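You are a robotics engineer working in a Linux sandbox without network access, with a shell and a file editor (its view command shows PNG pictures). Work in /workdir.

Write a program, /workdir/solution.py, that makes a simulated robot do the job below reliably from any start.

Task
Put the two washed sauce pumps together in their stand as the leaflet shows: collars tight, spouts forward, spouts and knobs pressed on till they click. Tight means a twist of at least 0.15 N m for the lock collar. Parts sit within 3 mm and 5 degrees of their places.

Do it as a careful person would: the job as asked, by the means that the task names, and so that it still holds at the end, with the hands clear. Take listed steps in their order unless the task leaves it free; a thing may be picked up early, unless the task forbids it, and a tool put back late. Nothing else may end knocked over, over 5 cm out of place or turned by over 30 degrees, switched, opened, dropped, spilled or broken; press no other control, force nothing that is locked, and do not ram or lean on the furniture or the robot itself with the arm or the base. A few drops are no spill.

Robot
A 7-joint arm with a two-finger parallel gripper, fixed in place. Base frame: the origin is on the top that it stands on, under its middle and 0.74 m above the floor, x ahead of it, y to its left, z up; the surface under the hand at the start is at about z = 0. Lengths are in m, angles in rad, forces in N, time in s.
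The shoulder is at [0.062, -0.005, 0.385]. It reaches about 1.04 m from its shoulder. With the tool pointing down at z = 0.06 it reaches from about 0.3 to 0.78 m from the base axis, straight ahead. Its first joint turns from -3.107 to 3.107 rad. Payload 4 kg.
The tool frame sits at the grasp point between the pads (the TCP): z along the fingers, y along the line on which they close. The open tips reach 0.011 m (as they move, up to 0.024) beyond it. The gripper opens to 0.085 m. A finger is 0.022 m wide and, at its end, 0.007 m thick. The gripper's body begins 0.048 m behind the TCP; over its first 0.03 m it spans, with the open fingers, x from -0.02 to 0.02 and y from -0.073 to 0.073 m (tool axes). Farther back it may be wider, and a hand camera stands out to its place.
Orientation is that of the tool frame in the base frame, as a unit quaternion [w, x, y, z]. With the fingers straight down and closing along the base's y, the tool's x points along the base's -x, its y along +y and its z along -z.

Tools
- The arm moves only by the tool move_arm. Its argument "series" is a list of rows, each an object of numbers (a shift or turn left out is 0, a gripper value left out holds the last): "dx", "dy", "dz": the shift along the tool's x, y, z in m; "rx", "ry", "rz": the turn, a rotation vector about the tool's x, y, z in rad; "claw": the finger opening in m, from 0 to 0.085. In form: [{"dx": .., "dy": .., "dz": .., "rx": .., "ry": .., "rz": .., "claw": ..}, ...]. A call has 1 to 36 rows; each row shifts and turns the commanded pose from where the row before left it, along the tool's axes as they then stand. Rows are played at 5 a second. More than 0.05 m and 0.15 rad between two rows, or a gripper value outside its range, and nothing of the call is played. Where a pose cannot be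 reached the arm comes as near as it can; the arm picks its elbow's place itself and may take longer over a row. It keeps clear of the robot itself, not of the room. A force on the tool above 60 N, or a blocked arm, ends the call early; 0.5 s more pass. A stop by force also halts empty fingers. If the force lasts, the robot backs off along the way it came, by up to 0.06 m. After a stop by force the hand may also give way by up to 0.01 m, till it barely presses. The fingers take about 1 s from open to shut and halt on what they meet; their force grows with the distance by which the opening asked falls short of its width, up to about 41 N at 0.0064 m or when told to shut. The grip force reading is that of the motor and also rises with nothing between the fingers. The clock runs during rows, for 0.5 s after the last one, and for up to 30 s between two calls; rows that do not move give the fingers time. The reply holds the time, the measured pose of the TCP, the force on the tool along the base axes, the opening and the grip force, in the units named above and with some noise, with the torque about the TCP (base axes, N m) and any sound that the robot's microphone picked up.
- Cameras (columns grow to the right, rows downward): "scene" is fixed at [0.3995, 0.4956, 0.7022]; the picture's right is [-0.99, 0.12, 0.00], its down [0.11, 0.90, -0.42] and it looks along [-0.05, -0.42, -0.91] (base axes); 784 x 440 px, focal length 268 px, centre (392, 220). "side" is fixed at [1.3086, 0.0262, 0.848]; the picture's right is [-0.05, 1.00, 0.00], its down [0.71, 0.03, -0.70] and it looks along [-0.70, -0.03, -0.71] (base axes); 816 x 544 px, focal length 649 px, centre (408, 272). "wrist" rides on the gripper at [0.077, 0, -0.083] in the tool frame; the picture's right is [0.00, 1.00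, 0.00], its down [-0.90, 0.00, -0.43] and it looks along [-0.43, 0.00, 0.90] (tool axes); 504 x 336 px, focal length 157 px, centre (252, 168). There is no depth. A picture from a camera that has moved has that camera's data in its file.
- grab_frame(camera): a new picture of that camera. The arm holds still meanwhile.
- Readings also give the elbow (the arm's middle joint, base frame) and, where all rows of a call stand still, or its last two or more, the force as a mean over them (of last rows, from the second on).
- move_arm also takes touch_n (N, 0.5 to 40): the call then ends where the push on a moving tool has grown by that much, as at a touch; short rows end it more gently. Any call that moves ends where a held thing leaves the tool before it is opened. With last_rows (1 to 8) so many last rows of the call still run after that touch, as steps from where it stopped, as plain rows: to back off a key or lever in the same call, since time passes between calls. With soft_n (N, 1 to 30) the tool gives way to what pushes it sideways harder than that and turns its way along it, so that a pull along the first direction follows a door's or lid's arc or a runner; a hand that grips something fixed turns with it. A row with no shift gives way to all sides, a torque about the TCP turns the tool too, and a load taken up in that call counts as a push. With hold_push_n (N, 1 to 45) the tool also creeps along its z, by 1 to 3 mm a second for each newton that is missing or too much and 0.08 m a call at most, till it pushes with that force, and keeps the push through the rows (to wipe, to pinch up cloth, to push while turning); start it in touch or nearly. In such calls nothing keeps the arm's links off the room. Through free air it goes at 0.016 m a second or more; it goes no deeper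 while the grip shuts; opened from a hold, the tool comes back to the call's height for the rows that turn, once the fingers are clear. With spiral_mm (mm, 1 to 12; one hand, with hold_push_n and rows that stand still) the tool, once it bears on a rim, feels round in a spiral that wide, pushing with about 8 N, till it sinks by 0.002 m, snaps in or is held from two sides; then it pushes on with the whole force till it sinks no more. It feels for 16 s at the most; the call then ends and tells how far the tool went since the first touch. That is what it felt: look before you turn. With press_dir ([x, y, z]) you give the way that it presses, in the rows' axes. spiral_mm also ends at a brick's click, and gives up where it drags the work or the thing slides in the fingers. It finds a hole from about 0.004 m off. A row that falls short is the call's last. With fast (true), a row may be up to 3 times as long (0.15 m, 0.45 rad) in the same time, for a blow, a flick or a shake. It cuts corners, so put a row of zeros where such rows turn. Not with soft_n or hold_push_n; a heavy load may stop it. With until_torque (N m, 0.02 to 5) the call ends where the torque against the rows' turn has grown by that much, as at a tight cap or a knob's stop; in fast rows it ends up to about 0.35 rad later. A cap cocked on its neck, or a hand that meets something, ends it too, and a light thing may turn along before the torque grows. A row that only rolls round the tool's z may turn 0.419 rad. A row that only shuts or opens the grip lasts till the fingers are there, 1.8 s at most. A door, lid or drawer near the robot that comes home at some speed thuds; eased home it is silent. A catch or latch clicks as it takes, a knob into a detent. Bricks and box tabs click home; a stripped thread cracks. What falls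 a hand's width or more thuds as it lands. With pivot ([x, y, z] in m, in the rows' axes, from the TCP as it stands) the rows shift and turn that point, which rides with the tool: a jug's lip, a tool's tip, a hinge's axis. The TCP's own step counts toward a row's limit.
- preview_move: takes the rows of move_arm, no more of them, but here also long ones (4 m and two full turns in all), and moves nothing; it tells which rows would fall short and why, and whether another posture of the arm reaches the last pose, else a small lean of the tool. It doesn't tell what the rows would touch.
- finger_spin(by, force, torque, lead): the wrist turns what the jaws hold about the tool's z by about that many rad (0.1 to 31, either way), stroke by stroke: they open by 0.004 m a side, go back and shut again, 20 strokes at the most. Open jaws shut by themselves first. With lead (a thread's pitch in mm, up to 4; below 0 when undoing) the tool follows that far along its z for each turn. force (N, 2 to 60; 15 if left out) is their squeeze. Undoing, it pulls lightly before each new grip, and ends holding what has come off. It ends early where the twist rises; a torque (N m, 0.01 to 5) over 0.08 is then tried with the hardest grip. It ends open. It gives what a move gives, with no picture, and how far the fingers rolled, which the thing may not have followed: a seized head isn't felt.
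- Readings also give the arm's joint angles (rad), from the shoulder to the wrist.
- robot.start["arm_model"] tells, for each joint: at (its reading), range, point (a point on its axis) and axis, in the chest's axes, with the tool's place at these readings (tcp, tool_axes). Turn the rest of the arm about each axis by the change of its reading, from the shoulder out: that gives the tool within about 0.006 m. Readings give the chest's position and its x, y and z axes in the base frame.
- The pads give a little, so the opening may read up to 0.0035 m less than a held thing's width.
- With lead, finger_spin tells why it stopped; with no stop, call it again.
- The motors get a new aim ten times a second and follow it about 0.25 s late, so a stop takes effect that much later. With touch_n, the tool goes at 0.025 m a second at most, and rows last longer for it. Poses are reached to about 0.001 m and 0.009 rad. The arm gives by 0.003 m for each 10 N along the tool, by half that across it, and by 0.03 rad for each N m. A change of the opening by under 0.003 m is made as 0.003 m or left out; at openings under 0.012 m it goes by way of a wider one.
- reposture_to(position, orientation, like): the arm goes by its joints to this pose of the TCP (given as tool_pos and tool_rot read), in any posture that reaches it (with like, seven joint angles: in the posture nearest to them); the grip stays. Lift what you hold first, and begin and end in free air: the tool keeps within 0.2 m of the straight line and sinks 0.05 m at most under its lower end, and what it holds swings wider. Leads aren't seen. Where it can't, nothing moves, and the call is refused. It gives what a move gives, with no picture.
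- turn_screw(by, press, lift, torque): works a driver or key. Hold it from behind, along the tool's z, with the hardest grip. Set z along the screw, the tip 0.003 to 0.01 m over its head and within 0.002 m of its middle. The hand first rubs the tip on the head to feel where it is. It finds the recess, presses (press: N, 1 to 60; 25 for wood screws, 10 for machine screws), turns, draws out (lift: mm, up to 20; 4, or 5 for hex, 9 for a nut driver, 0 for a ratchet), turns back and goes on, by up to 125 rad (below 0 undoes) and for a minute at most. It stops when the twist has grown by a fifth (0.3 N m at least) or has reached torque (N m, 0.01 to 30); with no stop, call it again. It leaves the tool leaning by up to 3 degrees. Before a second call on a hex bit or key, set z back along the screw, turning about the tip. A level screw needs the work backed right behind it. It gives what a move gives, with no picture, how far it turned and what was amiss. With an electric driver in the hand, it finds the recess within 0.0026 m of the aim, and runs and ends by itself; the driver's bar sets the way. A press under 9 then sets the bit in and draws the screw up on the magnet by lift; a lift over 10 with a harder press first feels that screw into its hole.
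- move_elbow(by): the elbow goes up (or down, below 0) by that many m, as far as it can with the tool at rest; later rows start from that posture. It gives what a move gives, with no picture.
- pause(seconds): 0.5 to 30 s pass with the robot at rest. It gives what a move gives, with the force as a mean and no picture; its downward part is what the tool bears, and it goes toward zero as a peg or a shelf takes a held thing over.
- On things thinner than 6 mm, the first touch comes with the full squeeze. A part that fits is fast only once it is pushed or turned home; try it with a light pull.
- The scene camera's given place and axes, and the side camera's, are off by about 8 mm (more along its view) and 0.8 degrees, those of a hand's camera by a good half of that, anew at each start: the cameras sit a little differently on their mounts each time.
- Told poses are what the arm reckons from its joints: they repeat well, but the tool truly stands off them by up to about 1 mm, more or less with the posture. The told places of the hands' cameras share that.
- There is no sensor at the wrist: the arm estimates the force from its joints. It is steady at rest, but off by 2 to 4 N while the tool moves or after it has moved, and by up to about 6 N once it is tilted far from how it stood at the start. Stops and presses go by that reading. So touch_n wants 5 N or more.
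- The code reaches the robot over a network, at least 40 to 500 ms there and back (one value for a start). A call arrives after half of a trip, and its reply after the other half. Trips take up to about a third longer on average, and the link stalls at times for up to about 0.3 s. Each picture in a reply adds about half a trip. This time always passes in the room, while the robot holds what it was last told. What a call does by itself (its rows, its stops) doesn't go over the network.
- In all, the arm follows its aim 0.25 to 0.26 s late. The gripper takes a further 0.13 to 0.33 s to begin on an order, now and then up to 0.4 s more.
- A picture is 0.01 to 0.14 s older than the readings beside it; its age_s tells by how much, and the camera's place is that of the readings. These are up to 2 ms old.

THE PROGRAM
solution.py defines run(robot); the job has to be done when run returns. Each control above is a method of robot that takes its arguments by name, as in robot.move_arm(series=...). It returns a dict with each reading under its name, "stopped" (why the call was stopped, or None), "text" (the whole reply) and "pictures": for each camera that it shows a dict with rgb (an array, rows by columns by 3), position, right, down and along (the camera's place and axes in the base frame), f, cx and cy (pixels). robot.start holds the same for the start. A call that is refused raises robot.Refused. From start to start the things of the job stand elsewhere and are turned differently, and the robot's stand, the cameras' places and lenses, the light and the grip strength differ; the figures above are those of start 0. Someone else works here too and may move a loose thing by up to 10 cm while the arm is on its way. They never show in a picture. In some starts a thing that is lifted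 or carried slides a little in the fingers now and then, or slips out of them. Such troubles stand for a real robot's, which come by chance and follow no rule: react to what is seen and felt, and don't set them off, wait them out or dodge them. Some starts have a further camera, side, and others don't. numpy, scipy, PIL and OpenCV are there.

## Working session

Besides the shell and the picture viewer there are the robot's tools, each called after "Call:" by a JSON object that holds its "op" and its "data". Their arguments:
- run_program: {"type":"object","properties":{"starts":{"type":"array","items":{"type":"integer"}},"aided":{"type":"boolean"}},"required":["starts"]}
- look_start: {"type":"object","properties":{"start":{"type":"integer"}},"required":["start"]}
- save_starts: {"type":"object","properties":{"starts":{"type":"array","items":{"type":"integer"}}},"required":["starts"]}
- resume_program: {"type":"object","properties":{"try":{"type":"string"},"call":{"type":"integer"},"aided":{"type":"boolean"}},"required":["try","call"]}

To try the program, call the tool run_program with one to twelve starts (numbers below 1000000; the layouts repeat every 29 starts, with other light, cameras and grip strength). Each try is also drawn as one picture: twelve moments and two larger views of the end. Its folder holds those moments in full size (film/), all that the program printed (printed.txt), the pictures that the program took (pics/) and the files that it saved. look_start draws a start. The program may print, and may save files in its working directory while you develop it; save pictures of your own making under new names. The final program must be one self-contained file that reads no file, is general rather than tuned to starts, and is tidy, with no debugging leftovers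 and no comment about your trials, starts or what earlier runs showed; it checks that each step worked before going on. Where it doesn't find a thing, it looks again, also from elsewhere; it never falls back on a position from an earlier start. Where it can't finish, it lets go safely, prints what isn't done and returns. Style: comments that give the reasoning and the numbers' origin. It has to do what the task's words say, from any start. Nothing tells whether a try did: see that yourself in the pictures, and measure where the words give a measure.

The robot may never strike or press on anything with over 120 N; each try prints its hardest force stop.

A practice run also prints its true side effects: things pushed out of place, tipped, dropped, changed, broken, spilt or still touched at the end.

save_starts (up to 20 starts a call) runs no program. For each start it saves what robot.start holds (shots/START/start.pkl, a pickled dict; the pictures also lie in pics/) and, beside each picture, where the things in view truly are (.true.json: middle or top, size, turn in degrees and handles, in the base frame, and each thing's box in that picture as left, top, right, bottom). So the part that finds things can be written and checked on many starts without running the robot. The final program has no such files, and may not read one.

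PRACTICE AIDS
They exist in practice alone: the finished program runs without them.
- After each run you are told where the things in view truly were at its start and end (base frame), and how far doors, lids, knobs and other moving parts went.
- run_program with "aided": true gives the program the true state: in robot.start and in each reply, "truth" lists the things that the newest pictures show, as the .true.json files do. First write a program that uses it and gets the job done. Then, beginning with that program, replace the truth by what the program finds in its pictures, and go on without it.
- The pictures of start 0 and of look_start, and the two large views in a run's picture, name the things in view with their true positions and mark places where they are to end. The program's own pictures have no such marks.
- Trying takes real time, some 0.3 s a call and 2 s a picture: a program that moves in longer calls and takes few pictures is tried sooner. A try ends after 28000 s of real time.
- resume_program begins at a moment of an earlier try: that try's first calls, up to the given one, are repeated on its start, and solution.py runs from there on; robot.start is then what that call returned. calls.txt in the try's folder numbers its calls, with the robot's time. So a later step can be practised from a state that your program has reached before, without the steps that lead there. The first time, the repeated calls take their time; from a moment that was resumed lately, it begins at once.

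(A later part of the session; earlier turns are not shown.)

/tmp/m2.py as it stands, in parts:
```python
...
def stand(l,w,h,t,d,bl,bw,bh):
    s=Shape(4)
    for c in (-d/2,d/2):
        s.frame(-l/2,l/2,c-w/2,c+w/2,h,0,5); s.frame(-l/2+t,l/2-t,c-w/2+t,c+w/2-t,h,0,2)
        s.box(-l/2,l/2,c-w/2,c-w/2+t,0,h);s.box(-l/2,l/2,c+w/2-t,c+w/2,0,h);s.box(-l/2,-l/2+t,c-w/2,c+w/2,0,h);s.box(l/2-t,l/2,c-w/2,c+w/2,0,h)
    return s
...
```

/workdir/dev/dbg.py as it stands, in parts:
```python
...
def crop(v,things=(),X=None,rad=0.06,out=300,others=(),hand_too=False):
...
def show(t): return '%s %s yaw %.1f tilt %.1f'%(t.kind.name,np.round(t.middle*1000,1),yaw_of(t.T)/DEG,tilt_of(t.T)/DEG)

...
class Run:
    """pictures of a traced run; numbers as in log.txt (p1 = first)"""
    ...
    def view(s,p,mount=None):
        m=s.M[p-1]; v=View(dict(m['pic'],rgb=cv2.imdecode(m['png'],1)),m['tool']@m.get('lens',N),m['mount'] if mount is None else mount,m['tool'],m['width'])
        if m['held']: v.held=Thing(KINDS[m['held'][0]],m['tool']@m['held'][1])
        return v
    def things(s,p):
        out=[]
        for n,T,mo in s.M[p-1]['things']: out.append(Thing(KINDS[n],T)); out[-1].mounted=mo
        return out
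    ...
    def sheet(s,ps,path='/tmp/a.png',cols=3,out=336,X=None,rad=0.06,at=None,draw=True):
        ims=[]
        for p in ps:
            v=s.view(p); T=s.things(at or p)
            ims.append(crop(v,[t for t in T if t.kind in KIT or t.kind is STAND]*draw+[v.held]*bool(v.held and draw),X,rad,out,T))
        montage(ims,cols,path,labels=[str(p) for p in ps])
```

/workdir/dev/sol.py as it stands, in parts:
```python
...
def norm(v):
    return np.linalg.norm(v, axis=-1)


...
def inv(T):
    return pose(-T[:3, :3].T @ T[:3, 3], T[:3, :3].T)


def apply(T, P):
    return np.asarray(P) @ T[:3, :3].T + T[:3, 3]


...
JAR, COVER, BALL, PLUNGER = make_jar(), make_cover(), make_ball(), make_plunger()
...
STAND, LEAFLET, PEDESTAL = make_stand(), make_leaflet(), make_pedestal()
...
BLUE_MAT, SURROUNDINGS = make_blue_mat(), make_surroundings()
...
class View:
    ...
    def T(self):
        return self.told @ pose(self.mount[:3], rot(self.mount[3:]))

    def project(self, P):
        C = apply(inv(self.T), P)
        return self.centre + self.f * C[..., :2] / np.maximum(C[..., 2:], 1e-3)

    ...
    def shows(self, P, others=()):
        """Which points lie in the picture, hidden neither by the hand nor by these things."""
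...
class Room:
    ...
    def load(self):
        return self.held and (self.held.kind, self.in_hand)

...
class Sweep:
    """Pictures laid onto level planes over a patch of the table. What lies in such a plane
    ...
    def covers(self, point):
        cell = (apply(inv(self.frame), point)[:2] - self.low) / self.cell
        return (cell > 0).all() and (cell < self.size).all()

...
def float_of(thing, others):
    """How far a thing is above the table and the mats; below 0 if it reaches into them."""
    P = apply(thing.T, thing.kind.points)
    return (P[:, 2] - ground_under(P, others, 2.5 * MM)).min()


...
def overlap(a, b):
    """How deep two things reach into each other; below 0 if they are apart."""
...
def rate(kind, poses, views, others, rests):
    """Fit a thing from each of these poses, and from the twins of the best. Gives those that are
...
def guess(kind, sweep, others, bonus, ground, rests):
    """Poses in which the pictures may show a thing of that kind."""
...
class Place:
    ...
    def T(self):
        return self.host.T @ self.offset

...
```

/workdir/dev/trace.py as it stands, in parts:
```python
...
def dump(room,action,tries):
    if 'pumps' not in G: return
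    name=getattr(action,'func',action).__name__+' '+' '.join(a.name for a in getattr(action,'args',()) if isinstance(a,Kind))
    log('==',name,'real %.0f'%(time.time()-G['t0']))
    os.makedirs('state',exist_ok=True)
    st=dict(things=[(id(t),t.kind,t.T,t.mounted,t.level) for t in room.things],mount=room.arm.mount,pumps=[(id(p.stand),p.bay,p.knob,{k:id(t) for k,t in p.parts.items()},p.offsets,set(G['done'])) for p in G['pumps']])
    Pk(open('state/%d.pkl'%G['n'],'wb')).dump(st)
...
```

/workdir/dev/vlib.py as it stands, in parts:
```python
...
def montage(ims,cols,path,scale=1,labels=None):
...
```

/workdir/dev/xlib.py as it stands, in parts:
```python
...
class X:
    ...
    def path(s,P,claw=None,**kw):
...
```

```bash
cd /workdir && cat dev/dbg.py dev/t26.py dev/trace.py dev/sum.sh
```

```text
from sol import *
from vlib import montage,truth,load_start
import pickle,glob,json
from PIL import Image
def crop(v,things=(),X=None,rad=0.06,out=300,others=(),hand_too=False):
    h_,w_=v.image.shape[:2]
    if X is None: s=out/h_; o0=np.zeros(2); size=(int(w_*s),out)
    else:
        u=v.project(np.array(X)); h=rad*v.f/max(apply(inv(v.T),X)[2],0.02); s=out/(2*h); o0=u-h; size=(out,out)
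    src=v.image*(0.5+0.5*v.clear()[...,None]) if hand_too else v.image
    im=cv2.warpAffine(src,np.array([[s,0,-o0[0]*s],[0,s,-o0[1]*s]]),size,flags=cv2.INTER_CUBIC).clip(0,255).astype(np.uint8)
    for t in things:
        for tr in traces(t,[v],others):
            tr.locate()
            for p in (tr.pixels-o0)*s: cv2.circle(im,(int(p[0]*16),int(p[1]*16)),12,(255,0,255),-1,cv2.LINE_AA,4)
    return im
def tpose(st): return pose(st['tool_pos'],Rotation.from_quat(np.roll(st['tool_rot'],-1)).as_matrix())
N=pose((0.077,0,-0.083),np.array([[0,1,0],[-0.9027,0,-0.4303],[-0.4303,0,0.9027]]).T)
def old_views(run,mount):
    S=pickle.load(open(f'/workdir/runs/{run}/shots.pkl','rb'))
    return [View(s['pictures']['wrist'],mount,tpose(s['state']),s['state']['gripper_width']) if 'wrist' in s['pictures'] else None for s in S],S
def show(t): return '%s %s yaw %.1f tilt %.1f'%(t.kind.name,np.round(t.middle*1000,1),yaw_of(t.T)/DEG,tilt_of(t.T)/DEG)

def survey_log(run,mount=None):
    """views of a Spy log"""
    s,l=pickle.load(open(f'/workdir/runs/{run}/log.pkl','rb'))
    mount=np.zeros(6) if mount is None else mount
    st=s; V=[]; tr=[]
    for n,k,o in l:
        if 'tool_pos' in o and n!='preview_move': st=o
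        if n=='grab_frame' and 'wrist' in o['pictures']:
            V.append(View(o['pictures']['wrist'],tpose(st)@N,mount,tpose(st),st['gripper_width'])); tr.append(o.get('truth'))
    return s,V,tr
KINDS={k.name:k for k in list(KIT)+[STAND,LEAFLET,PEDESTAL,JAR_MAT,PARTS_MAT,BLUE_MAT,SURROUNDINGS]}
def scene(st):
    return [Thing(KINDS[n],T) for n,T in pickle.load(open('/workdir/dev/scenes.pkl','rb'))[st]]
np.set_printoptions(suppress=True,linewidth=200)
class Run:
    """pictures of a traced run; numbers as in log.txt (p1 = first)"""
    def __init__(s,name): s.dir=glob.glob(f'/workdir/runs/{name}*')[0]; s.M=pickle.load(open(s.dir+'/meta.pkl','rb'))
    def view(s,p,mount=None):
        m=s.M[p-1]; v=View(dict(m['pic'],rgb=cv2.imdecode(m['png'],1)),m['tool']@m.get('lens',N),m['mount'] if mount is None else mount,m['tool'],m['width'])
        if m['held']: v.held=Thing(KINDS[m['held'][0]],m['tool']@m['held'][1])
        return v
    def things(s,p):
        out=[]
        for n,T,mo in s.M[p-1]['things']: out.append(Thing(KINDS[n],T)); out[-1].mounted=mo
        return out
    def truth(s,p,name=''): return [(t['name'],t['centre'],t.get('turn')) for t in s.M[p-1]['truth'] or [] if name in t['name']]
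    def sheet(s,ps,path='/tmp/a.png',cols=3,out=336,X=None,rad=0.06,at=None,draw=True):
        ims=[]
        for p in ps:
            v=s.view(p); T=s.things(at or p)
            ims.append(crop(v,[t for t in T if t.kind in KIT or t.kind is STAND]*draw+[v.held]*bool(v.held and draw),X,rad,out,T))
        montage(ims,cols,path,labels=[str(p) for p in ps])
from dbg import *
from t8 import fake,desc
import sol,time,sys,resource
R=Run(sys.argv[1]); room=fake(0); room.things=R.things(int(sys.argv[2])); kind=KINDS[sys.argv[3]]; X=np.array(eval(sys.argv[4]))
th=min(room.loose(kind),key=lambda t:norm(t.middle-X))
for cr in (False,True):
    th.cramped=cr; t0=time.time(); g=grips_of(kind,cr); t1=time.time()
    p=next(plans(room,th,all_rests(room,th)),None); print(cr,len(g.T),p and (desc(p,kind),np.round(apply(inv(p.tool),th.middle)*1000,1)),'%.1f %.1f'%(t1-t0,time.time()-t1),resource.getrusage(0).ru_maxrss//1000,'MB')
th.cramped=False
def fake_move(room,thing,rests):
    p=next(sure_plans(room,thing,rests),None); print('aside',thing.kind.name,p and desc(p,thing.kind))
    if p: thing.T=p.place.T
    return bool(p)
sol.move_aside=fake_move; t0=time.time()
stand=room.of(STAND)[0]
if not any(t.mounted for t in room.things): clear_round_stand(room,[Pump(room,stand,-0.0488,RED_KNOB),Pump(room,stand,0.0488,YELLOW_KNOB)])
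else: make_room(room,th)
print(th.cramped,time.time()-t0)

import pickle,time,os,traceback
NAMES={'sauce jar':JAR,'pump cover':COVER,'valve ball':BALL,'pump plunger':PLUNGER,'lock collar':COLLAR,'portion ring':RING,'outlet valve':VALVE,'sauce spout':SPOUT,'ketchup knob':RED_KNOB,'mustard knob':YELLOW_KNOB}
G=dict(t=0,n=0,pic=0,t0=time.time(),truth=None,done=set(),room=None,meta=[],depth=0)
LOG=open('log.txt','w',buffering=1); CALLS=open('moves.txt','w',buffering=1)
def log(*a): print('%4d %4.0f p%d'%(G['n'],G['t'],G['pic']),*a,file=LOG)
def mm(v): return '['+' '.join('%.1f'%x for x in np.asarray(v)*1000)+']'
def lean_(T): return np.arccos(np.clip(-T[2,2],-1,1))/DEG
def show(t):
    o='%s %s y%.0f t%.1f'%(t.kind.name,mm(t.middle),yaw_of(t.T)/DEG,tilt_of(t.T)/DEG)
    c=t.middle
    d=[c-np.array(x['centre']) for x in G['truth'] or [] if NAMES.get(x['name']) is t.kind]
    return o+(' err'+mm(min(d,key=norm)) if d and min(map(norm,d))<0.03 else '')
class Spy:
    def __init__(s,r): s.r=r; s.start=r.start; s.Refused=r.Refused
    def __getattr__(s,n):
        def f(**k):
            G['n']+=1
            out=getattr(s.r,n)(**k)
            if 't' in out: G['t']=out['t']
            if n=='grab_frame':
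                G['pic']+=1; G['truth']=out.get('truth'); room=G['room']
                G['meta'].append(dict(n=G['n'],pic={a:b for a,b in out['pictures']['wrist'].items() if a!='rgb'},png=cv2.imencode('.png',out['pictures']['wrist']['rgb'])[1],tool=room.arm.T,lens=room.arm.lens,width=room.arm.width,mount=room.arm.mount.copy(),truth=G['truth'],
                    things=[(t.kind.name,t.T,t.mounted) for t in room.others()],held=room.held and (room.held.kind.name,room.in_hand)))
            elif n!='preview_move':
                print(G['n'],'%.1f'%G['t'],n,len(k.get('series',())),{a:b for a,b in k.items() if a not in('series','press_dir')} or '',mm(out['tool_pos']),'F',np.round(out['force'],1).tolist(),'M',np.round(out['torque'],2).tolist(),'w%.1f'%(out['gripper_width']*1000),'e',np.round(out['elbow'],2).tolist(),'j',np.round(out['joint angles'][3:],1).tolist(),out.get('heard') or '',(out['stopped'] or '')[:70],out.get('fingers rolled',''),file=CALLS)
                e=out['elbow']
                room=G['room']; S=room and room.of(SURROUNDINGS)
                if S and (apply(inv(S[0].T),e)[0]<-0.52 or e[2]<0.36) and G['n']>G.get('el',-99)+15: log('ELBOW',mm(apply(inv(S[0].T),e)),np.round(out['joint angles'],1)); G['el']=G['n']
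                if n=='move_elbow': log(' raised',mm(np.array(e)-G['e']),'tool',mm(np.array(out['tool_pos'])-room.arm.T[:3,3]))
                G['e']=np.array(e)
                if out.get('heard'): log('HEARD',out['heard'])
            elif 'would fall short' in out: print(G['n'],'preview',str(out['would fall short'])[:200],file=CALLS)
            return out
        return f
def wrap_(owner,name,after=None,before=None):
    f=owner[name] if isinstance(owner,dict) else getattr(owner,name)
    def g(*a,**k):
        if before: before(*a,**k)
        try: r=f(*a,**k)
        except Trouble as e:
            if not getattr(e,'told',0): log('!!',name,e); e.told=1
            raise
        if after: after(r,*a,**k)
        return r
    owner.__setitem__(name,g) if isinstance(owner,dict) else setattr(owner,name,g)
g_=globals()
def pdesc(p,*a):
    if p is None: return log(' no plan')
    log(' plan %.1f w%.0f lean %.0f/%.0f open %.0f/%.0f -> %s%s'%(p.cost,p.hold[2]*1000,lean_(p.tool),lean_(p.place.T@inv(p.part)@p.tool),p.opening*1000,p.release*1000,p.place.host.kind.name,' rest t%.0f'%(tilt_of(p.place.T)/DEG) if p.place.onward else ''))
wrap_(g_,'inspect',lambda r,room,t:log(' seen',show(t),'b%.2f'%belief(t,t.views,room.others())))
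wrap_(g_,'reach_for',pdesc)
def rdesc(w,start,goal,obs,width,load=None):
    if load and w and G['room'].held: z=[apply(T@load[1],load[0].points)[:,2].min() for T in w]; log(' way',len(w),'foot',[int(1000*z[int(k)]) for k in np.linspace(0,len(z)-1,min(9,len(z)))]) if max(z)>0.2 or len(w)>12 else 0
    if w is None: log(' no way')
wrap_(g_,'route',rdesc)
wrap_(g_,'take',lambda r,room,t,p,*a:log(' took',show(t),'moved',mm(t.middle-apply(p.part,t.kind.middle)),'w%.1f'%(room.arm.width*1000)))
def b_(room,view): G['ih']=room.in_hand
wrap_(g_,'measure_in_hand',lambda r,room,v:log(' inhand',show(room.held),'d',mm(apply(room.in_hand,room.held.kind.middle)-apply(G['ih'],room.held.kind.middle)),np.round(rotvec(room.in_hand[:3,:3]@G['ih'][:3,:3].T)/DEG,1),'s%.2f'%support(v.held,[v],room.others())[0]),b_)
wrap_(g_,'take_aim',lambda r,room,p:log(' aim mouth',mm((r[0]@room.in_hand-p.T)[:3,3]),'seat',mm((r[1]@room.in_hand-p.T)[:3,3])))
wrap_(g_,'work_in',lambda r,room,p,m,s:log(' short %.1f'%(r*1000),'off',mm((room.arm.T-s)[:2,3])))
wrap_(g_,'recover',None,lambda room,t:log('RECOVER',t))
wrap_(g_,'hunt',lambda r,room,k,h:log(' hunted',[show(t) for t in room.loose(k)]))
wrap_(g_,'make_room',None,lambda room,t:log('MAKE ROOM'))
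wrap_(Pump,'measure',lambda r,p:log(' measured',*[show(p.parts[k])+' off'+mm(apply(inv(p.stand.T@p.bay),p.parts[k].T[:3,3])[:2]) for k in (COVER,) if k in p.parts]))
wrap_(Pump,'accept',None,lambda p,t,o=None:log(' accept',show(t),'rel',mm(apply(inv(p.place(t.kind).T),t.T[:3,3])),'%.1f'%(yaw_of(inv(p.place(t.kind).T)@t.T)/DEG) if t.kind.turns else '','b%.2f'%belief(t,t.views,p.room.others(t)) if t.views else ''))
wrap_(Pump,'collar_height',lambda r,*a:log(' collar high %.1f'%(r*1000)))
ALL={k.name:k for k in list(KIT)+[STAND,LEAFLET,PEDESTAL,JAR_MAT,PARTS_MAT,BLUE_MAT,SURROUNDINGS]}
class Pk(pickle.Pickler):
    def persistent_id(s,o): return ('k',o.name) if isinstance(o,Kind) else ('r',0) if isinstance(o,Spy) else ('v',0) if isinstance(o,View) else None
class Upk(pickle.Unpickler):
    def persistent_load(s,p): return ALL[p[1]] if p[0]=='k' else G['robot'] if p[0]=='r' else None
def dump(room,action,tries):
    if 'pumps' not in G: return
    name=getattr(action,'func',action).__name__+' '+' '.join(a.name for a in getattr(action,'args',()) if isinstance(a,Kind))
    log('==',name,'real %.0f'%(time.time()-G['t0']))
    os.makedirs('state',exist_ok=True)
    st=dict(things=[(id(t),t.kind,t.T,t.mounted,t.level) for t in room.things],mount=room.arm.mount,pumps=[(id(p.stand),p.bay,p.knob,{k:id(t) for k,t in p.parts.items()},p.offsets,set(G['done'])) for p in G['pumps']])
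    Pk(open('state/%d.pkl'%G['n'],'wb')).dump(st)
wrap_(g_,'persevere',None,dump)
def before_asm(room,pumps): G['pumps']=pumps; log('survey',[k.name for k in missing_parts(room)],mm(room.arm.mount[:3]))
wrap_(g_,'assemble',None,before_asm)
wrap_(Room,'untangle',lambda r,room:log(' untangled',np.round(room.arm.angles,1)),lambda room:log('UNTANGLE',np.round(room.arm.angles,1)))
room_init=Room.__init__
def init(s,r): room_init(s,r); G['room']=s
Room.__init__=init
steps0=Pump.steps
def steps(p):
    def noted(name,action):
        def f(): action(); G['done'].add((p.knob.name,name))
        f.__name__=name+' '+p.knob.name[:3]; return f
    return [[(n,noted(n,a)) for n,a in some if (p.knob.name,n) not in G.get('skip',())] for some in steps0(p)]
Pump.steps=steps
real_run=run
RESUME=None
def run(robot):
    robot=G['robot']=Spy(robot)
    try:
        if RESUME:
            st=Upk(open(RESUME,'rb')).load(); room=Room(robot); room.floor=0; room.arm.mount[:]=st['mount']; by={}
            for i,k,T,m,l in st['things']: by[i]=Thing(k,T); by[i].mounted,by[i].level=m,l
            room.things=list(by.values()); pumps=[]
            for s,bay,knob,parts,offs,done in st['pumps']:
                p=Pump(room,by[s],bay[1,3],knob); p.parts={k:by[i] for k,i in parts.items()}; p.offsets=offs; pumps.append(p); G['skip']=G.get('skip',set())|{d if isinstance(d,tuple) else (knob.name,d) for d in done}
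            G['done']|=G['skip']; print(assemble(room,pumps))
        else: real_run(robot)
    except Exception: traceback.print_exc(file=LOG); raise
    finally: pickle.dump(G['meta'],open('meta.pkl','wb')); log('end real %.0f'%(time.time()-G['t0']))
#!/bin/bash
for d in "$@"; do echo "#### $d"; grep -v "inhand\|aim mouth\|measured\| way\|took" $d/log.txt | awk '/!!|RECOV|ELBOW|UNTANG|end|MAKE|hunted|Trace|Error/ || (/HEARD/ && !/snap/) || (/plan/ && $5>7) || (/short/ && ($5>3||$5<-3)) || (/seen/ && substr($NF,2)<0.47) || /survey/' | cut -c1-170 | head -${N:-40}; done
```

```bash
cd /workdir/dev && cat > /tmp/a.py <<'E'
from dbg import *
R=Run('034_start189')
X=np.array([0.814,-0.386,0.029])
for t in R.things(26): print(show(t))
ps=[]
for p in range(1,len(R.M)+1):
    v=R.view(p); u=v.project(X); d=norm(v.T[:3,3]-X)
    if v.shows(X[None])[0] and apply(inv(v.T),X)[2]>0: ps.append((p,round(d,2)))
print(ps)
R.sheet([p for p,d in sorted(ps,key=lambda a:a[1])[:12]],X=X,rad=0.14,cols=4,out=300,draw=False)
E
PYTHONPATH=. python3 /tmp/a.py
```

```text
Traceback (most recent call last):
  File "/tmp/a.py", line 1, in <module>
    from dbg import *
  File "/workdir/dev/dbg.py", line 1, in <module>
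    from sol import *
  File "/workdir/dev/sol.py", line 9, in <module>
    import cv2
ModuleNotFoundError: No module named 'cv2'
```

View /tmp/a.png

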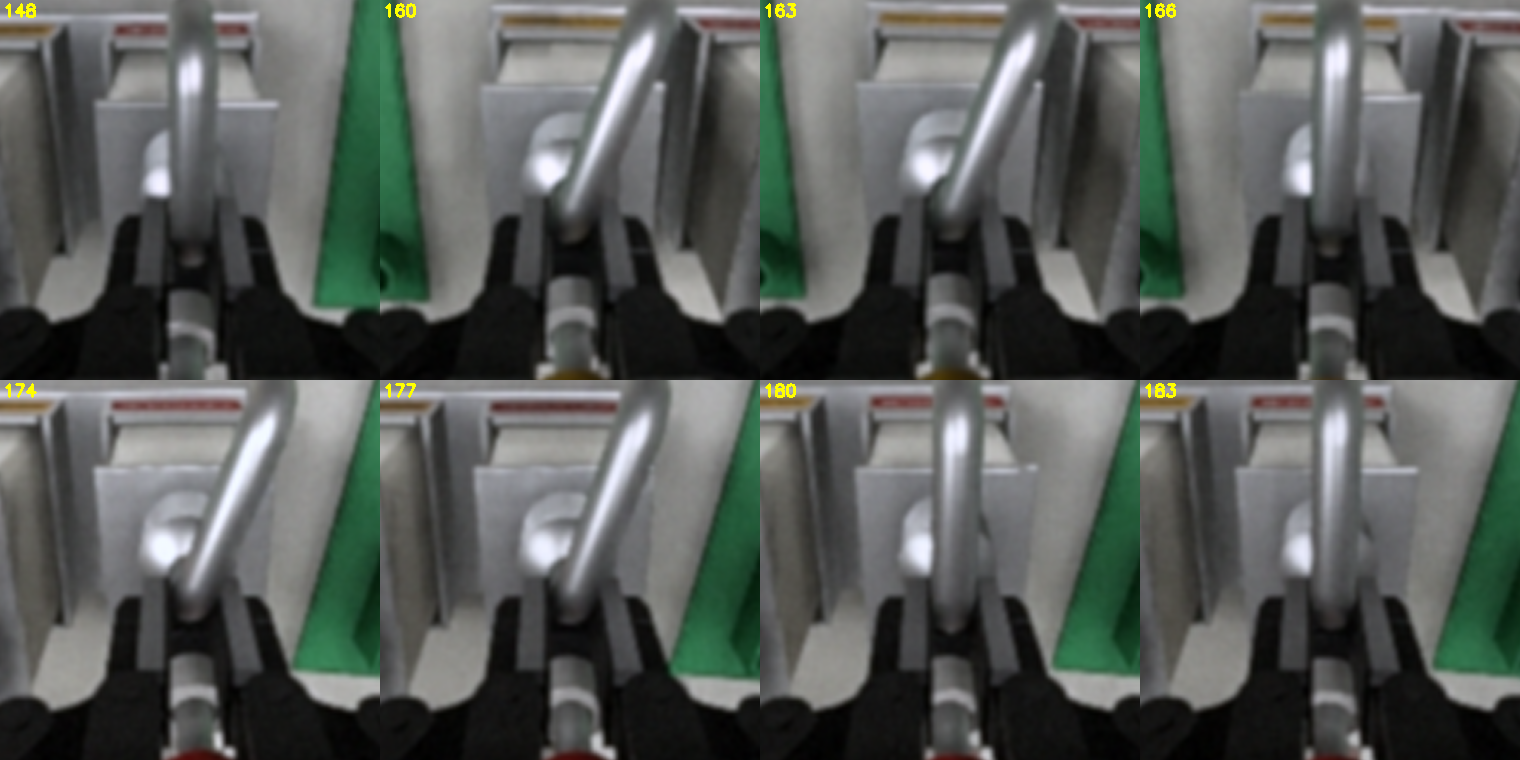

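```bash
cd /workdir/dev && cat > /workdir/dev/py <<'E'
#!/bin/bash
cd /workdir/dev; PYTHONPATH=/workdir/dev:$PYTHONPATH exec python3 "$@"
E
chmod +x py; ./py /tmp/a.py
```

```text
pedestal [  0.   46.5 350. ] yaw 0.0 tilt 0.0
surroundings [ 383.2 -165.5  140. ] yaw 44.6 tilt 0.0
stand [546.9  -3.5  23.8] yaw 44.9 tilt 0.0
parts mat [378.5 178.6  17.5] yaw 45.1 tilt 0.0
jar mat [ 741.2 -191.8   20.5] yaw 43.8 tilt 0.0
leaflet [ 378.5 -213.8  136.3] yaw 45.0 tilt 60.2
blue mat [ 801.1 -512.9   17.5] yaw 44.1 tilt 0.1
red knob [366.9 267.3  21.1] yaw 130.8 tilt 0.0
yellow knob [456.5 162.1  21. ] yaw 87.7 tilt 0.0
ball [150.4 226.1   8. ] yaw -180.0 tilt 0.0
ball [416.2 -19.5   8. ] yaw -180.0 tilt 0.0
valve [652.9  98.6  11. ] yaw 55.3 tilt 0.0
valve [336.7  16.9  19. ] yaw -36.3 tilt 0.0
cover [ 651.  -206.3   63.4] yaw 44.0 tilt 0.8
jar [748.5 -43.9  60.8] yaw 59.2 tilt 0.3
jar [ 891.1 -164.1   60.8] yaw 130.9 tilt 1.3
collar [418.2 216.3  17. ] yaw 99.7 tilt 0.0
collar [379.5 143.6  17. ] yaw 72.2 tilt 0.0
plunger [321.1  87.7  74.8] yaw 127.9 tilt 1.0
plunger [362.4  46.2  73.8] yaw -169.6 tilt 0.5
spout [185.2  35.9  13.1] yaw 136.3 tilt 107.7
spout [283.6 131.3  39.6] yaw 45.1 tilt 0.9
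ring [663.6  31.9   8. ] yaw 58.4 tilt 0.0
ring [593.7 186.4   8. ] yaw -6.5 tilt 0.0
[(4, np.float64(0.6)), (5, np.float64(0.47)), (6, np.float64(0.43)), (7, np.float64(0.45)), (8, np.float64(0.71)), (16, np.float64(0.38)), (17, np.float64(0.41)), (25, np.float64(0.33)), (26, np.float64(0.44)), (27, np.float64(0.42)), (29, np.float64(0.51)), (31, np.float64(0.53)), (34, np.float64(0.35)), (41, np.float64(0.48)), (42, np.float64(0.37)), (43, np.float64(0.29)), (51, np.float64(0.55)), (52, np.float64(0.45)), (53, np.float64(0.37)), (54, np.float64(0.38)), (55, np.float64(0.64)), (60, np.float64(0.34)), (61, np.float64(0.54)), (62, np.float64(0.5)), (64, np.float64(0.33)), (65, np.float64(0.48)), (73, np.float64(0.29)), (74, np.float64(0.43)), (75, np.float64(0.49)), (76, np.float64(0.66)), (83, np.float64(0.38)), (84, np.float64(0.37)), (85, np.float64(0.45)), (93, np.float64(0.29)), (94, np.float64(0.43)), (95, np.float64(0.49)), (96, np.float64(0.66)), (103, np.float64(0.38))]
```

View /tmp/a.png

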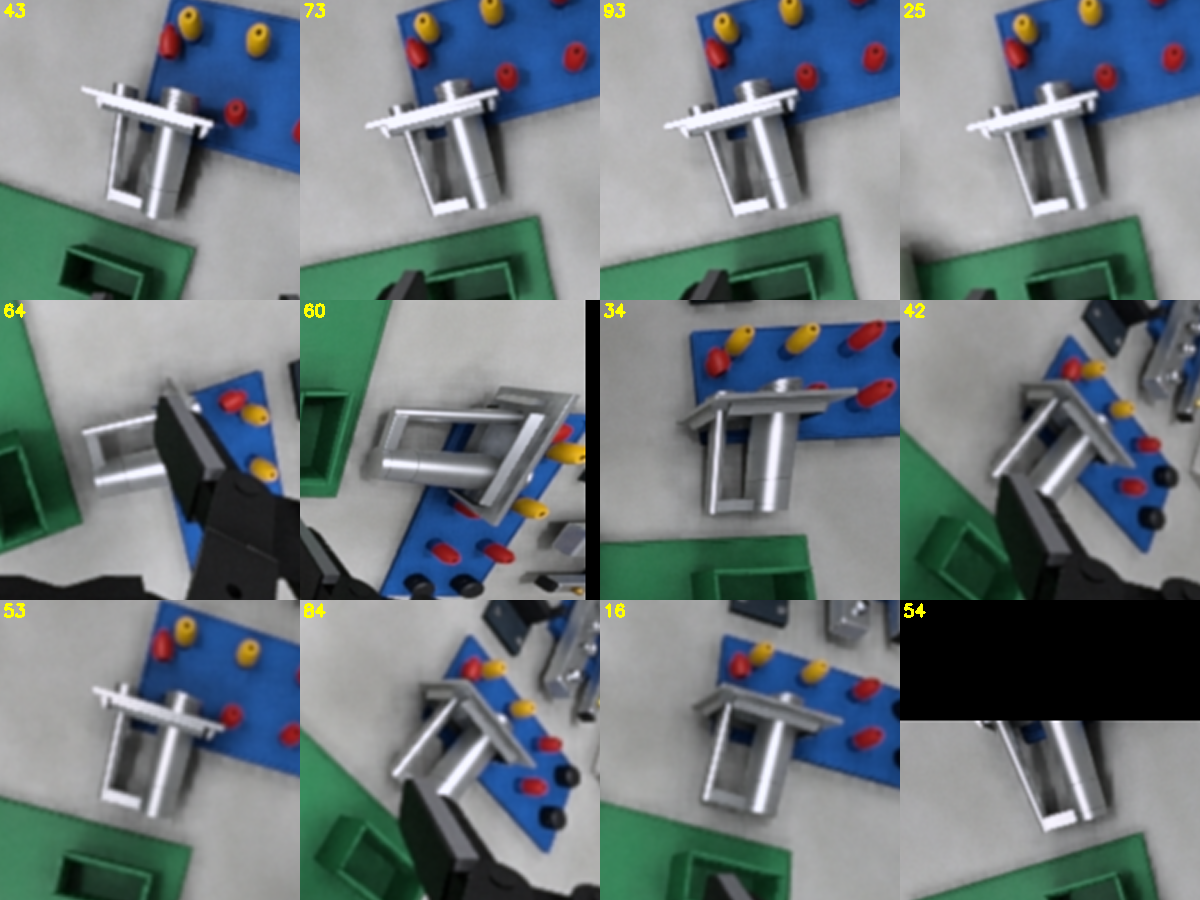

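```bash
cd /workdir/dev && cat > /tmp/a.py <<'E'
from dbg import *
R=Run('034_start189')
X=np.array([0.814,-0.386,0.029])
T=R.things(26); stand=[t for t in T if t.kind is STAND][0]
print(apply(inv(stand.T),X))
mount=R.M[30]['mount']
for ps in ([16,17,25,26],[34,41,42,43],[60,64,34,43,53]):
    V=[R.view(p,mount) for p in ps]
    c=apply(inv(stand.T),X)[:2]
    sw=Sweep(V,stand.T,c-0.12,c+0.12,0.003)
    poses=guess(COVER,sw,T,0,0.004,COVER.rests)
    for r,t in rate(COVER,poses,V,T,COVER.rests)[:3]:
        print(ps,'%.2f'%r,show(t),'float %.1f'%(float_of(t,T)*1000),[(o.kind.name,round(overlap(t,o)*1000,1)) for o in T if overlap(t,o)>-0.005])
best=rate(COVER,poses,V,T,COVER.rests)[0][1]
blue=[t for t in T if t.kind is BLUE_MAT][0]
P=apply(inv(blue.T)@best.T,COVER.points); print(P.min(0),P.max(0))
montage([crop(R.view(p,mount),[best,blue],X,0.12,500,T) for p in (60,34,43,73,42,16)],3,'/tmp/a.png')
E
./py /tmp/a.py; ls /workdir/runs/034_start189 /workdir/runs/034_start189/film
```

```text
[-0.08045109 -0.45957165  0.029     ]
[16, 17, 25, 26] 0.42 cover [ 802.8 -393.3   29.4] yaw -145.5 tilt 81.2 float -0.8 [('blue mat', np.float64(10.1))]
[16, 17, 25, 26] 0.39 cover [ 805.4 -391.2   29.4] yaw -138.6 tilt 82.1 float 2.5 [('blue mat', np.float64(9.7))]
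[16, 17, 25, 26] 0.37 cover [ 803.3 -393.4   28.8] yaw 33.2 tilt 80.5 float -1.7 [('blue mat', np.float64(3.0))]
[34, 41, 42, 43] 0.47 cover [ 810.3 -390.3   26.5] yaw 46.3 tilt 77.3 float -2.4 [('blue mat', np.float64(7.2))]
[34, 41, 42, 43] 0.46 cover [ 809.4 -391.3   25.7] yaw 49.6 tilt 76.5 float -4.3 [('blue mat', np.float64(7.0))]
[34, 41, 42, 43] 0.46 cover [ 810.2 -392.2   24.5] yaw -135.0 tilt 76.0 float -4.6 [('blue mat', np.float64(7.5))]
[60, 64, 34, 43, 53] 0.44 cover [ 807.3 -392.7   27. ] yaw -141.3 tilt 76.0 float -3.3 [('blue mat', np.float64(8.6))]
[60, 64, 34, 43, 53] 0.40 cover [ 805.7 -391.1   29. ] yaw -134.7 tilt 80.7 float 3.7 [('blue mat', np.float64(8.5))]
[60, 64, 34, 43, 53] 0.40 cover [ 806.2 -390.9   28.6] yaw 40.2 tilt 78.9 float 2.5 [('blue mat', np.float64(2.5))]
[ 0.02924844  0.02366604 -0.0030258 ] [0.14469855 0.13849396 0.069522  ]
/workdir/runs/034_start189:
calls.txt
film
film.png
log.txt
meta.pkl
moves.txt
pics
printed.txt
solution.py
state

/workdir/runs/034_start189/film:
00_0s.png
01_22s.png
02_75s.png
03_96s.png
04_121s.png
05_162s.png
06_213s.png
07_266s.png
08_330s.png
09_409s.png
10_516s.png
11_625s.png
```

View /tmp/a.png

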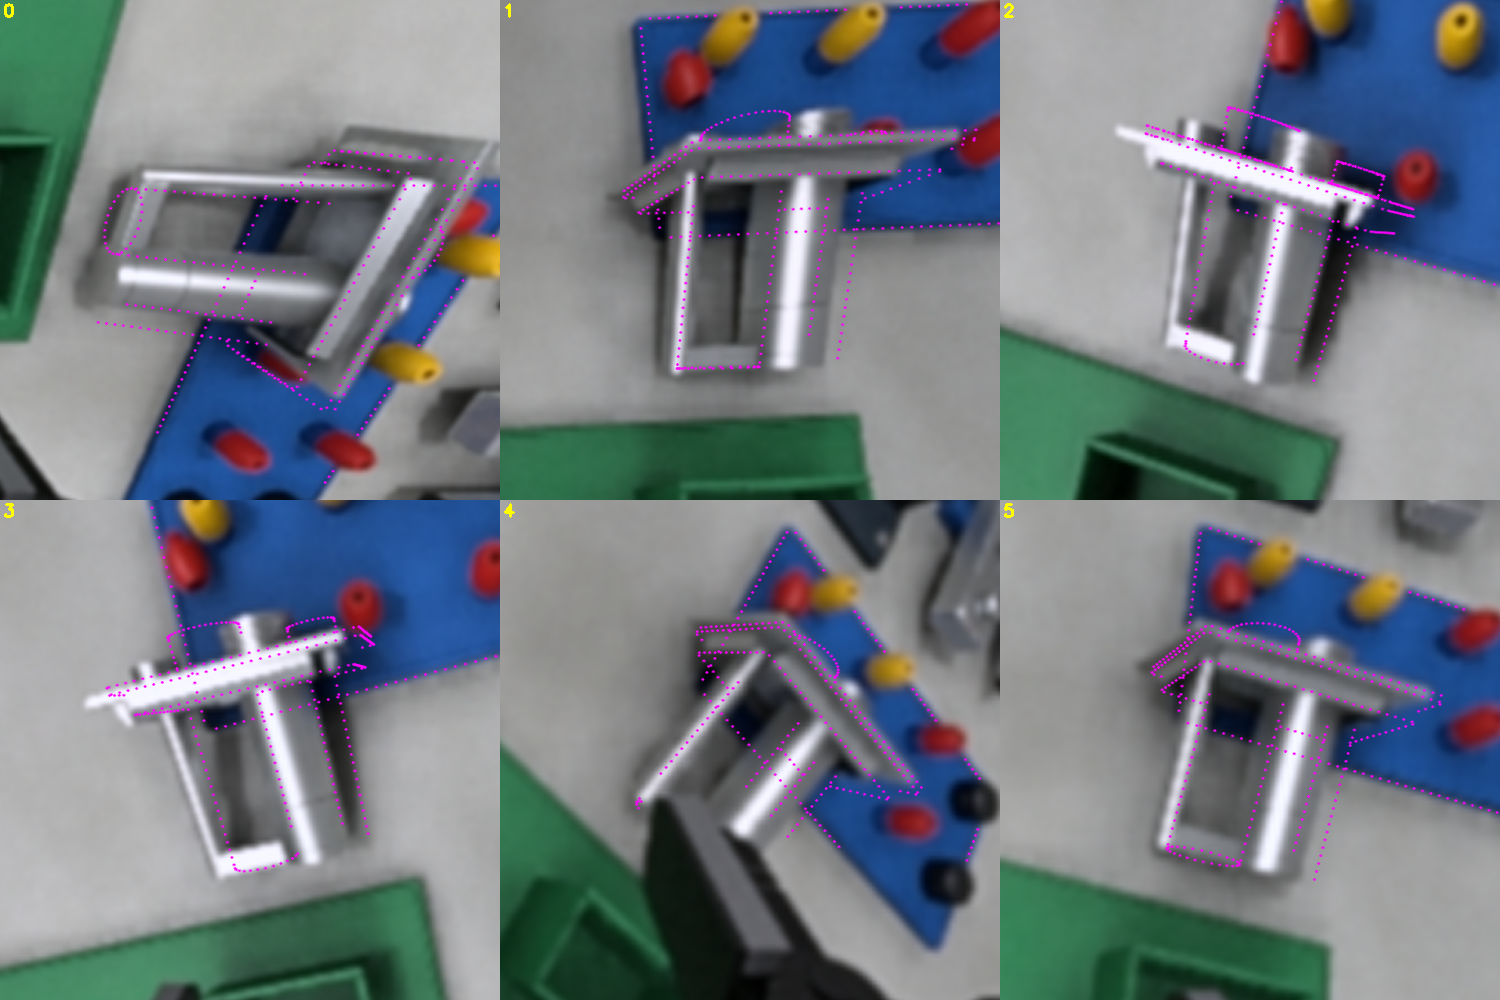

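```bash
cd /workdir/dev && cat > /tmp/a.py <<'E'
from dbg import *
import os
out=[]
for d in sorted(glob.glob('/workdir/runs/0[23]*_start*')):
    if not os.path.exists(d+'/meta.pkl'): continue
    M=pickle.load(open(d+'/meta.pkl','rb'))
    seen={}
    for p,m in enumerate(M,1):
        for t in m['truth'] or []:
            if t['name']=='pump cover' and t['centre'][2]<0.05:
                seen.setdefault(tuple(t['centre']),[]).append(p)
    for c,ps in seen.items():
        if len(ps)>2: print(os.path.basename(d),c,ps[0],ps[-1],len(ps)); out.append((os.path.basename(d),c,ps))
pickle.dump(out,open('/tmp/covers.pkl','wb'))
print([t for t in M[0]['truth']][:3])
E
./py /tmp/a.py; grep -v "way\|measured" /workdir/runs/034_start170/log.txt | sed -n 1,60p | cut -c1-170
```

```text
021_start3 (0.731, -0.428, 0.029) 1 36 36
021_start3 (0.738, -0.439, 0.03) 37 43 7
026_start124 (0.083, -0.208, 0.025) 1 46 46
027_start130 (0.174, -0.771, 0.029) 1 65 65
028_start159 (0.174, -0.771, 0.029) 1 47 47
028_start159 (0.296, 0.119, 0.025) 49 51 3
029_start157 (0.596, -0.427, 0.025) 1 55 55
031_start161 (0.679, -0.449, 0.025) 1 51 51
031_start186 (0.596, -0.427, 0.025) 1 66 66
034_start166 (0.656, -0.414, 0.028) 1 36 36
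034_start169 (0.746, -0.412, 0.029) 1 46 46
034_start170 (0.671, -0.119, 0.047) 71 98 28
034_start170 (0.68, -0.074, 0.048) 99 124 26
034_start170 (0.671, -0.024, 0.044) 125 150 26
034_start170 (0.673, -0.022, 0.043) 151 176 26
034_start170 (0.674, -0.021, 0.043) 177 179 3
034_start189 (0.814, -0.386, 0.029) 1 103 103
[{'name': 'sauce jar', 'centre': [0.892, -0.163, 0.062], 'size': [0.058, 0.108, 0.108], 'yaw': 41.0, 'tilt': 0, 'foot_top_z': [0.008, 0.116]}, {'name': 'pump cover', 'centre': [0.814, -0.386, 0.029], 'size': [0.062, 0.112, 0.11], 'yaw': 134.0, 'tilt': 76, 'foot_top_z': [-0.014, 0.073]}, {'name': 'valve ball', 'centre': [0.417, -0.018, 0.009], 'size': [0.017, 0.017, 0.017], 'yaw': -82.0, 'tilt': 0, 'foot_top_z': [0.0, 0.017]}]
  61   94 p15 survey [] [-4.1 -4.2 3.5]
  61   94 p15 == clear_round_stand  real 237
  61   94 p15 == jar in place red  real 238
  69  104 p17  seen jar [596.3 209.5 53.9] y51 t0.2 err[0.3 -0.5 -0.1] b0.70
  71  109 p17  plan 0.0 w58 lean 0/0 open 80/70 -> stand
  79  120 p18  took jar [596.4 209.7 53.8] y-129 t0.3 err[0.4 -0.3 -0.2] moved [0.1 0.2 -0.2] w58.0
  81  122 p18 RECOVER the part slipped out of the fingers
 178  221 p42  hunted ['jar [843.4 -119.6 62.0] y57 t1.0 err[-1.6 -1.6 0.0]', 'jar [666.8 245.3 51.9] y24 t178.9 err[0.8 -0.7 -2.1]']
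 186  237 p44  seen jar [667.5 245.1 49.7] y31 t178.9 err[1.5 -0.9 -4.3] b0.66
 186  237 p44  no plan
 186  237 p44 MAKE ROOM
 194  251 p46  seen jar [665.8 246.7 49.2] y89 t179.3 err[-0.2 0.7 -4.8] b0.60
 196  265 p46  plan 22.1 w58 lean 35/55 open 80/70 -> stand rest t90
 204  276 p47  took jar [665.7 246.4 48.9] y112 t179.0 err[-0.3 0.4 -5.1] moved [-0.1 -0.3 -0.2] w58.0
 208  282 p48  inhand jar [479.2 -61.5 88.9] y104 t90.2 err[-0.8 4.5 -1.1] d [1.0 -0.4 -0.3] [ 0.4  0.3 -0.5] s0.29
 208  282 p48  aim mouth [0.0 0.0 0.0] seat [0.0 0.0 0.0]
 213  287 p48  short -0.2 off [-0.6 0.1]
 223  298 p50  seen jar [477.8 -63.0 50.4] y102 t90.3 b0.69
 225  305 p50  plan 4.4 w58 lean 45/45 open 80/70 -> stand
 231  314 p51  took jar [477.4 -63.1 51.3] y-78 t90.0 moved [-0.4 -0.1 0.8] w58.7
 235  319 p52  inhand jar [582.5 31.0 135.3] y-135 t3.9 err[1.5 1.0 -0.7] d [-1.2 0.0 0.0] [ 0.2  3.9 -0.2] s0.24
 235  319 p52  aim mouth [-0.6 0.5 39.0] seat [-0.6 0.5 0.0]
 238  322 p53  inhand jar [582.6 33.9 136.5] y-135 t2.4 err[1.6 1.9 0.5] d [1.1 0.0 -0.1] [-0.1  2.2  0.2] s0.18
 238  322 p53  aim mouth [-0.4 1.1 39.1] seat [-0.4 1.1 0.1]
 297  379 p53  short 4.0 off [1.7 1.1]
 305  387 p55  accept jar [583.7 34.2 59.2] y-135 t1.2 err[0.7 0.2 -2.8] rel [3.2 0.1 -2.8] -179.6 b0.34
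 305  387 p55 == jar in place yel  real 583
 313  395 p57  seen jar [845.0 -118.2 61.7] y57 t0.5 err[0.0 -0.2 -0.3] b0.71
 315  399 p57  plan 4.0 w3 lean 15/15 open 25/15 -> stand
 323  409 p58  took jar [845.1 -117.9 61.9] y57 t0.3 err[0.1 0.1 -0.1] moved [0.0 0.3 0.1] w2.9
 327  414 p59  inhand jar [512.2 101.7 135.5] y45 t0.7 err[0.2 0.7 -0.5] d [-0.2 0.0 0.0] [ 0.1 -0.5 -0.2] s0.69
 327  414 p59  aim mouth [-0.4 0.1 39.0] seat [-0.4 0.1 0.0]
 332  421 p59  short -0.3 off [0.4 0.2]
 340  428 p61  accept jar [515.2 101.4 62.3] y45 t2.3 err[1.2 -0.6 0.3] rel [1.4 -3.7 0.3] 0.1 b0.71
 340  428 p61 == cover in place red  real 628
 348  435 p63  seen cover [640.0 -116.3 63.4] y45 t1.0 err[0.0 -0.3 0.4] b0.62
 350  442 p63  plan 0.3 w62 lean 1/1 open 84/74 -> jar
 357  452 p64  took cover [640.1 -116.3 63.3] y45 t0.6 err[0.1 -0.3 0.3] moved [0.0 -0.1 -0.1] w61.9
 361  455 p65  inhand cover [582.4 33.4 203.2] y45 t0.6 err[0.4 0.4 0.2] d [-0.2 0.1 -0.1] [-0.1 -0.7 -0. ] s0.54
 361  455 p65  aim mouth [-0.2 0.2 90.0] seat [-0.2 0.2 -0.0]
 412  501 p65  short 93.0 off [2.8 2.4]
 417  505 p66  inhand cover [582.5 33.5 203.4] y45 t0.2 err[0.5 -0.5 0.4] d [-1.0 -0.0 -0.4] [ 0.  -1.5  0. ] s0.53
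 417  505 p66  aim mouth [0.2 -0.0 90.0] seat [0.2 -0.0 -0.0]
 469  551 p66  short 92.9 off [1.5 2.2]
 474  555 p67  inhand cover [582.6 33.6 203.5] y45 t0.2 err[0.6 -0.4 0.5] d [-0.8 0.1 -0.5] [-0.1 -1.4 -0. ] s0.54
 474  555 p67  aim mouth [0.1 0.3 90.0] seat [0.1 0.3 -0.0]
 529  605 p67  short 89.1 off [2.5 3.3]
 530  606 p67 RECOVER the cover would not go in
 543  621 p69  seen cover [769.9 -269.0 59.7] y137 t7.3 err[-0.1 0.0 0.7] b0.59
 545  625 p69  plan 2.4 w62 lean 23/29 open 84/74 -> jar
 553  636 p70  took cover [769.4 -269.1 60.0] y137 t7.6 err[-0.6 -0.1 1.0] moved [-0.5 -0.2 0.3] w61.9
 557  641 p71  inhand cover [582.5 33.0 204.3] y46 t3.0 err[0.5 1.0 0.3] d [-0.2 -0.0 0.0] [ 0.  -1.5  0. ] s0.62
 557  641 p71  aim mouth [0.0 -0.0 90.0] seat [0.0 -0.0 0.0]
 612  690 p71  short 93.2 off [-2.6 -1.7]
 617  694 p72  inhand cover [583.2 33.9 203.7] y45 t1.5 err[0.2 -0.1 -0.3] d [-0.3 -0.1 0.1] [ 0.1 -0.4  0. ] s0.59
 617  694 p72  aim mouth [0.0 0.0 90.0] seat [0.0 0.0 -0.0]
 672  743 p72  short 92.8 off [-2.1 -2.4]
 677  747 p73  inhand cover [583.8 34.1 202.9] y45 t1.6 err[-0.2 0.1 -0.1] d [-0.2 -0.1 -0.0] [ 0.1 -0.3  0.1] s0.58
 677  747 p73  aim mouth [0.0 0.0 90.0] seat [0.0 0.0 0.0]
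 730  794 p73  short 92.4 off [-2.6 -2.5]
```

```bash
cd /workdir/dev && cat > /tmp/a.py <<'E'
from dbg import *
R=Run('034_start170')
X=np.array([0.666,0.246,0.054])
for p in (17,19,43,45,49,55): print(p,[ (t['centre'],t['yaw'],t['tilt']) for t in R.M[p-1]['truth'] if t['name']=='sauce jar'])
R.sheet([19,20,21,22,43,44,45,46],X=X,rad=0.1,cols=4,out=380,draw=False)
E
./py /tmp/a.py; sed -n '/^7[0-9] /,/^84 /p' /workdir/runs/034_start170/moves.txt | cut -c1-220
```

```text
17 [([0.845, -0.118, 0.062], 147.0, 0), ([0.596, 0.21, 0.054], 141.0, 0)]
19 [([0.845, -0.118, 0.062], 147.0, 0), ([0.666, 0.246, 0.054], 144.0, 90)]
43 [([0.845, -0.118, 0.062], 147.0, 0), ([0.666, 0.246, 0.054], 144.0, 90)]
45 [([0.845, -0.118, 0.062], 147.0, 0), ([0.666, 0.246, 0.054], 144.0, 90)]
49 []
55 [([0.845, -0.118, 0.062], 147.0, 0), ([0.583, 0.034, 0.062], -45.0, 90)]
71 109.3 move_arm 6  [597.1 210.8 167.6] F [-0.4, -0.1, 2.3] M [-0.23, 0.03, 0.05] w80.3 e [0.38, 0.07, 0.65] j [1.3, 0.3, 1.0, 0.3]   
72 110.3 pause 0 {'seconds': 0.5} [597.2 210.6 167.5] F [-0.5, -0.1, 2.3] M [-0.26, 0.02, 0.05] w80.3 e [0.38, 0.07, 0.65] j [1.3, 0.3, 1.0, 0.3]   
74 113.9 move_arm 14 {'touch_n': 11} [596.3 209.2 112.3] F [0.4, 0.6, 2.1] M [-0.14, 0.1, 0.11] w80.3 e [0.4, 0.08, 0.62] j [1.3, 0.3, 0.9, 0.3]   
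75 114.7 move_arm 1  [596.0 209.4 112.1] F [-0.5, 0.1, 1.4] M [0.07, -0.09, 0.03] w80.3 e [0.4, 0.08, 0.62] j [1.3, 0.3, 0.9, 0.3]   
76 115.6 move_arm 1  [597.1 210.6 113.0] F [0.0, -0.2, 1.9] M [0.01, -0.01, 0.15] w80.3 e [0.4, 0.08, 0.62] j [1.3, 0.3, 0.9, 0.3]   
77 116.4 move_arm 1  [596.6 209.7 111.7] F [0.4, -1.3, 1.9] M [0.13, 0.01, 0.05] w80.3 e [0.4, 0.08, 0.62] j [1.3, 0.3, 0.9, 0.3]   
78 118.3 move_arm 1  [596.8 209.7 112.8] F [0.7, 0.1, 3.9] M [-0.15, 0.1, 0.11] w58.0 e [0.4, 0.08, 0.62] j [1.3, 0.3, 0.9, 0.3]   
79 119.8 move_arm 5  [596.8 210.6 157.1] F [0.3, 0.0, -0.7] M [-0.09, 0.14, 0.02] w58.0 e [0.38, 0.07, 0.65] j [1.3, 0.3, 1.0, 0.3]   
81 122.1 move_arm 7  [581.9 34.7 193.6] F [0.1, 0.1, 1.2] M [-0.01, 0.02, -0.02] w22.7 e [0.34, -0.03, 0.69] j [1.5, 0.2, 0.9, 0.5]  stopped in row 7: the held thing left the tool; the commanded pose is  
82 123.5 move_arm 1  [582.0 34.9 193.8] F [0.3, 0.1, 1.1] M [0.06, 0.04, -0.07] w32.4 e [0.34, -0.03, 0.7] j [1.5, 0.2, 0.9, 0.5]   
84 125.5 move_arm 6  [540.1 -10.5 195.8] F [-0.8, -0.5, 1.0] M [0.1, -0.12, 0.06] w32.4 e [0.27, -0.13, 0.73] j [1.9, -0.0, 0.4, 0.7]   
```

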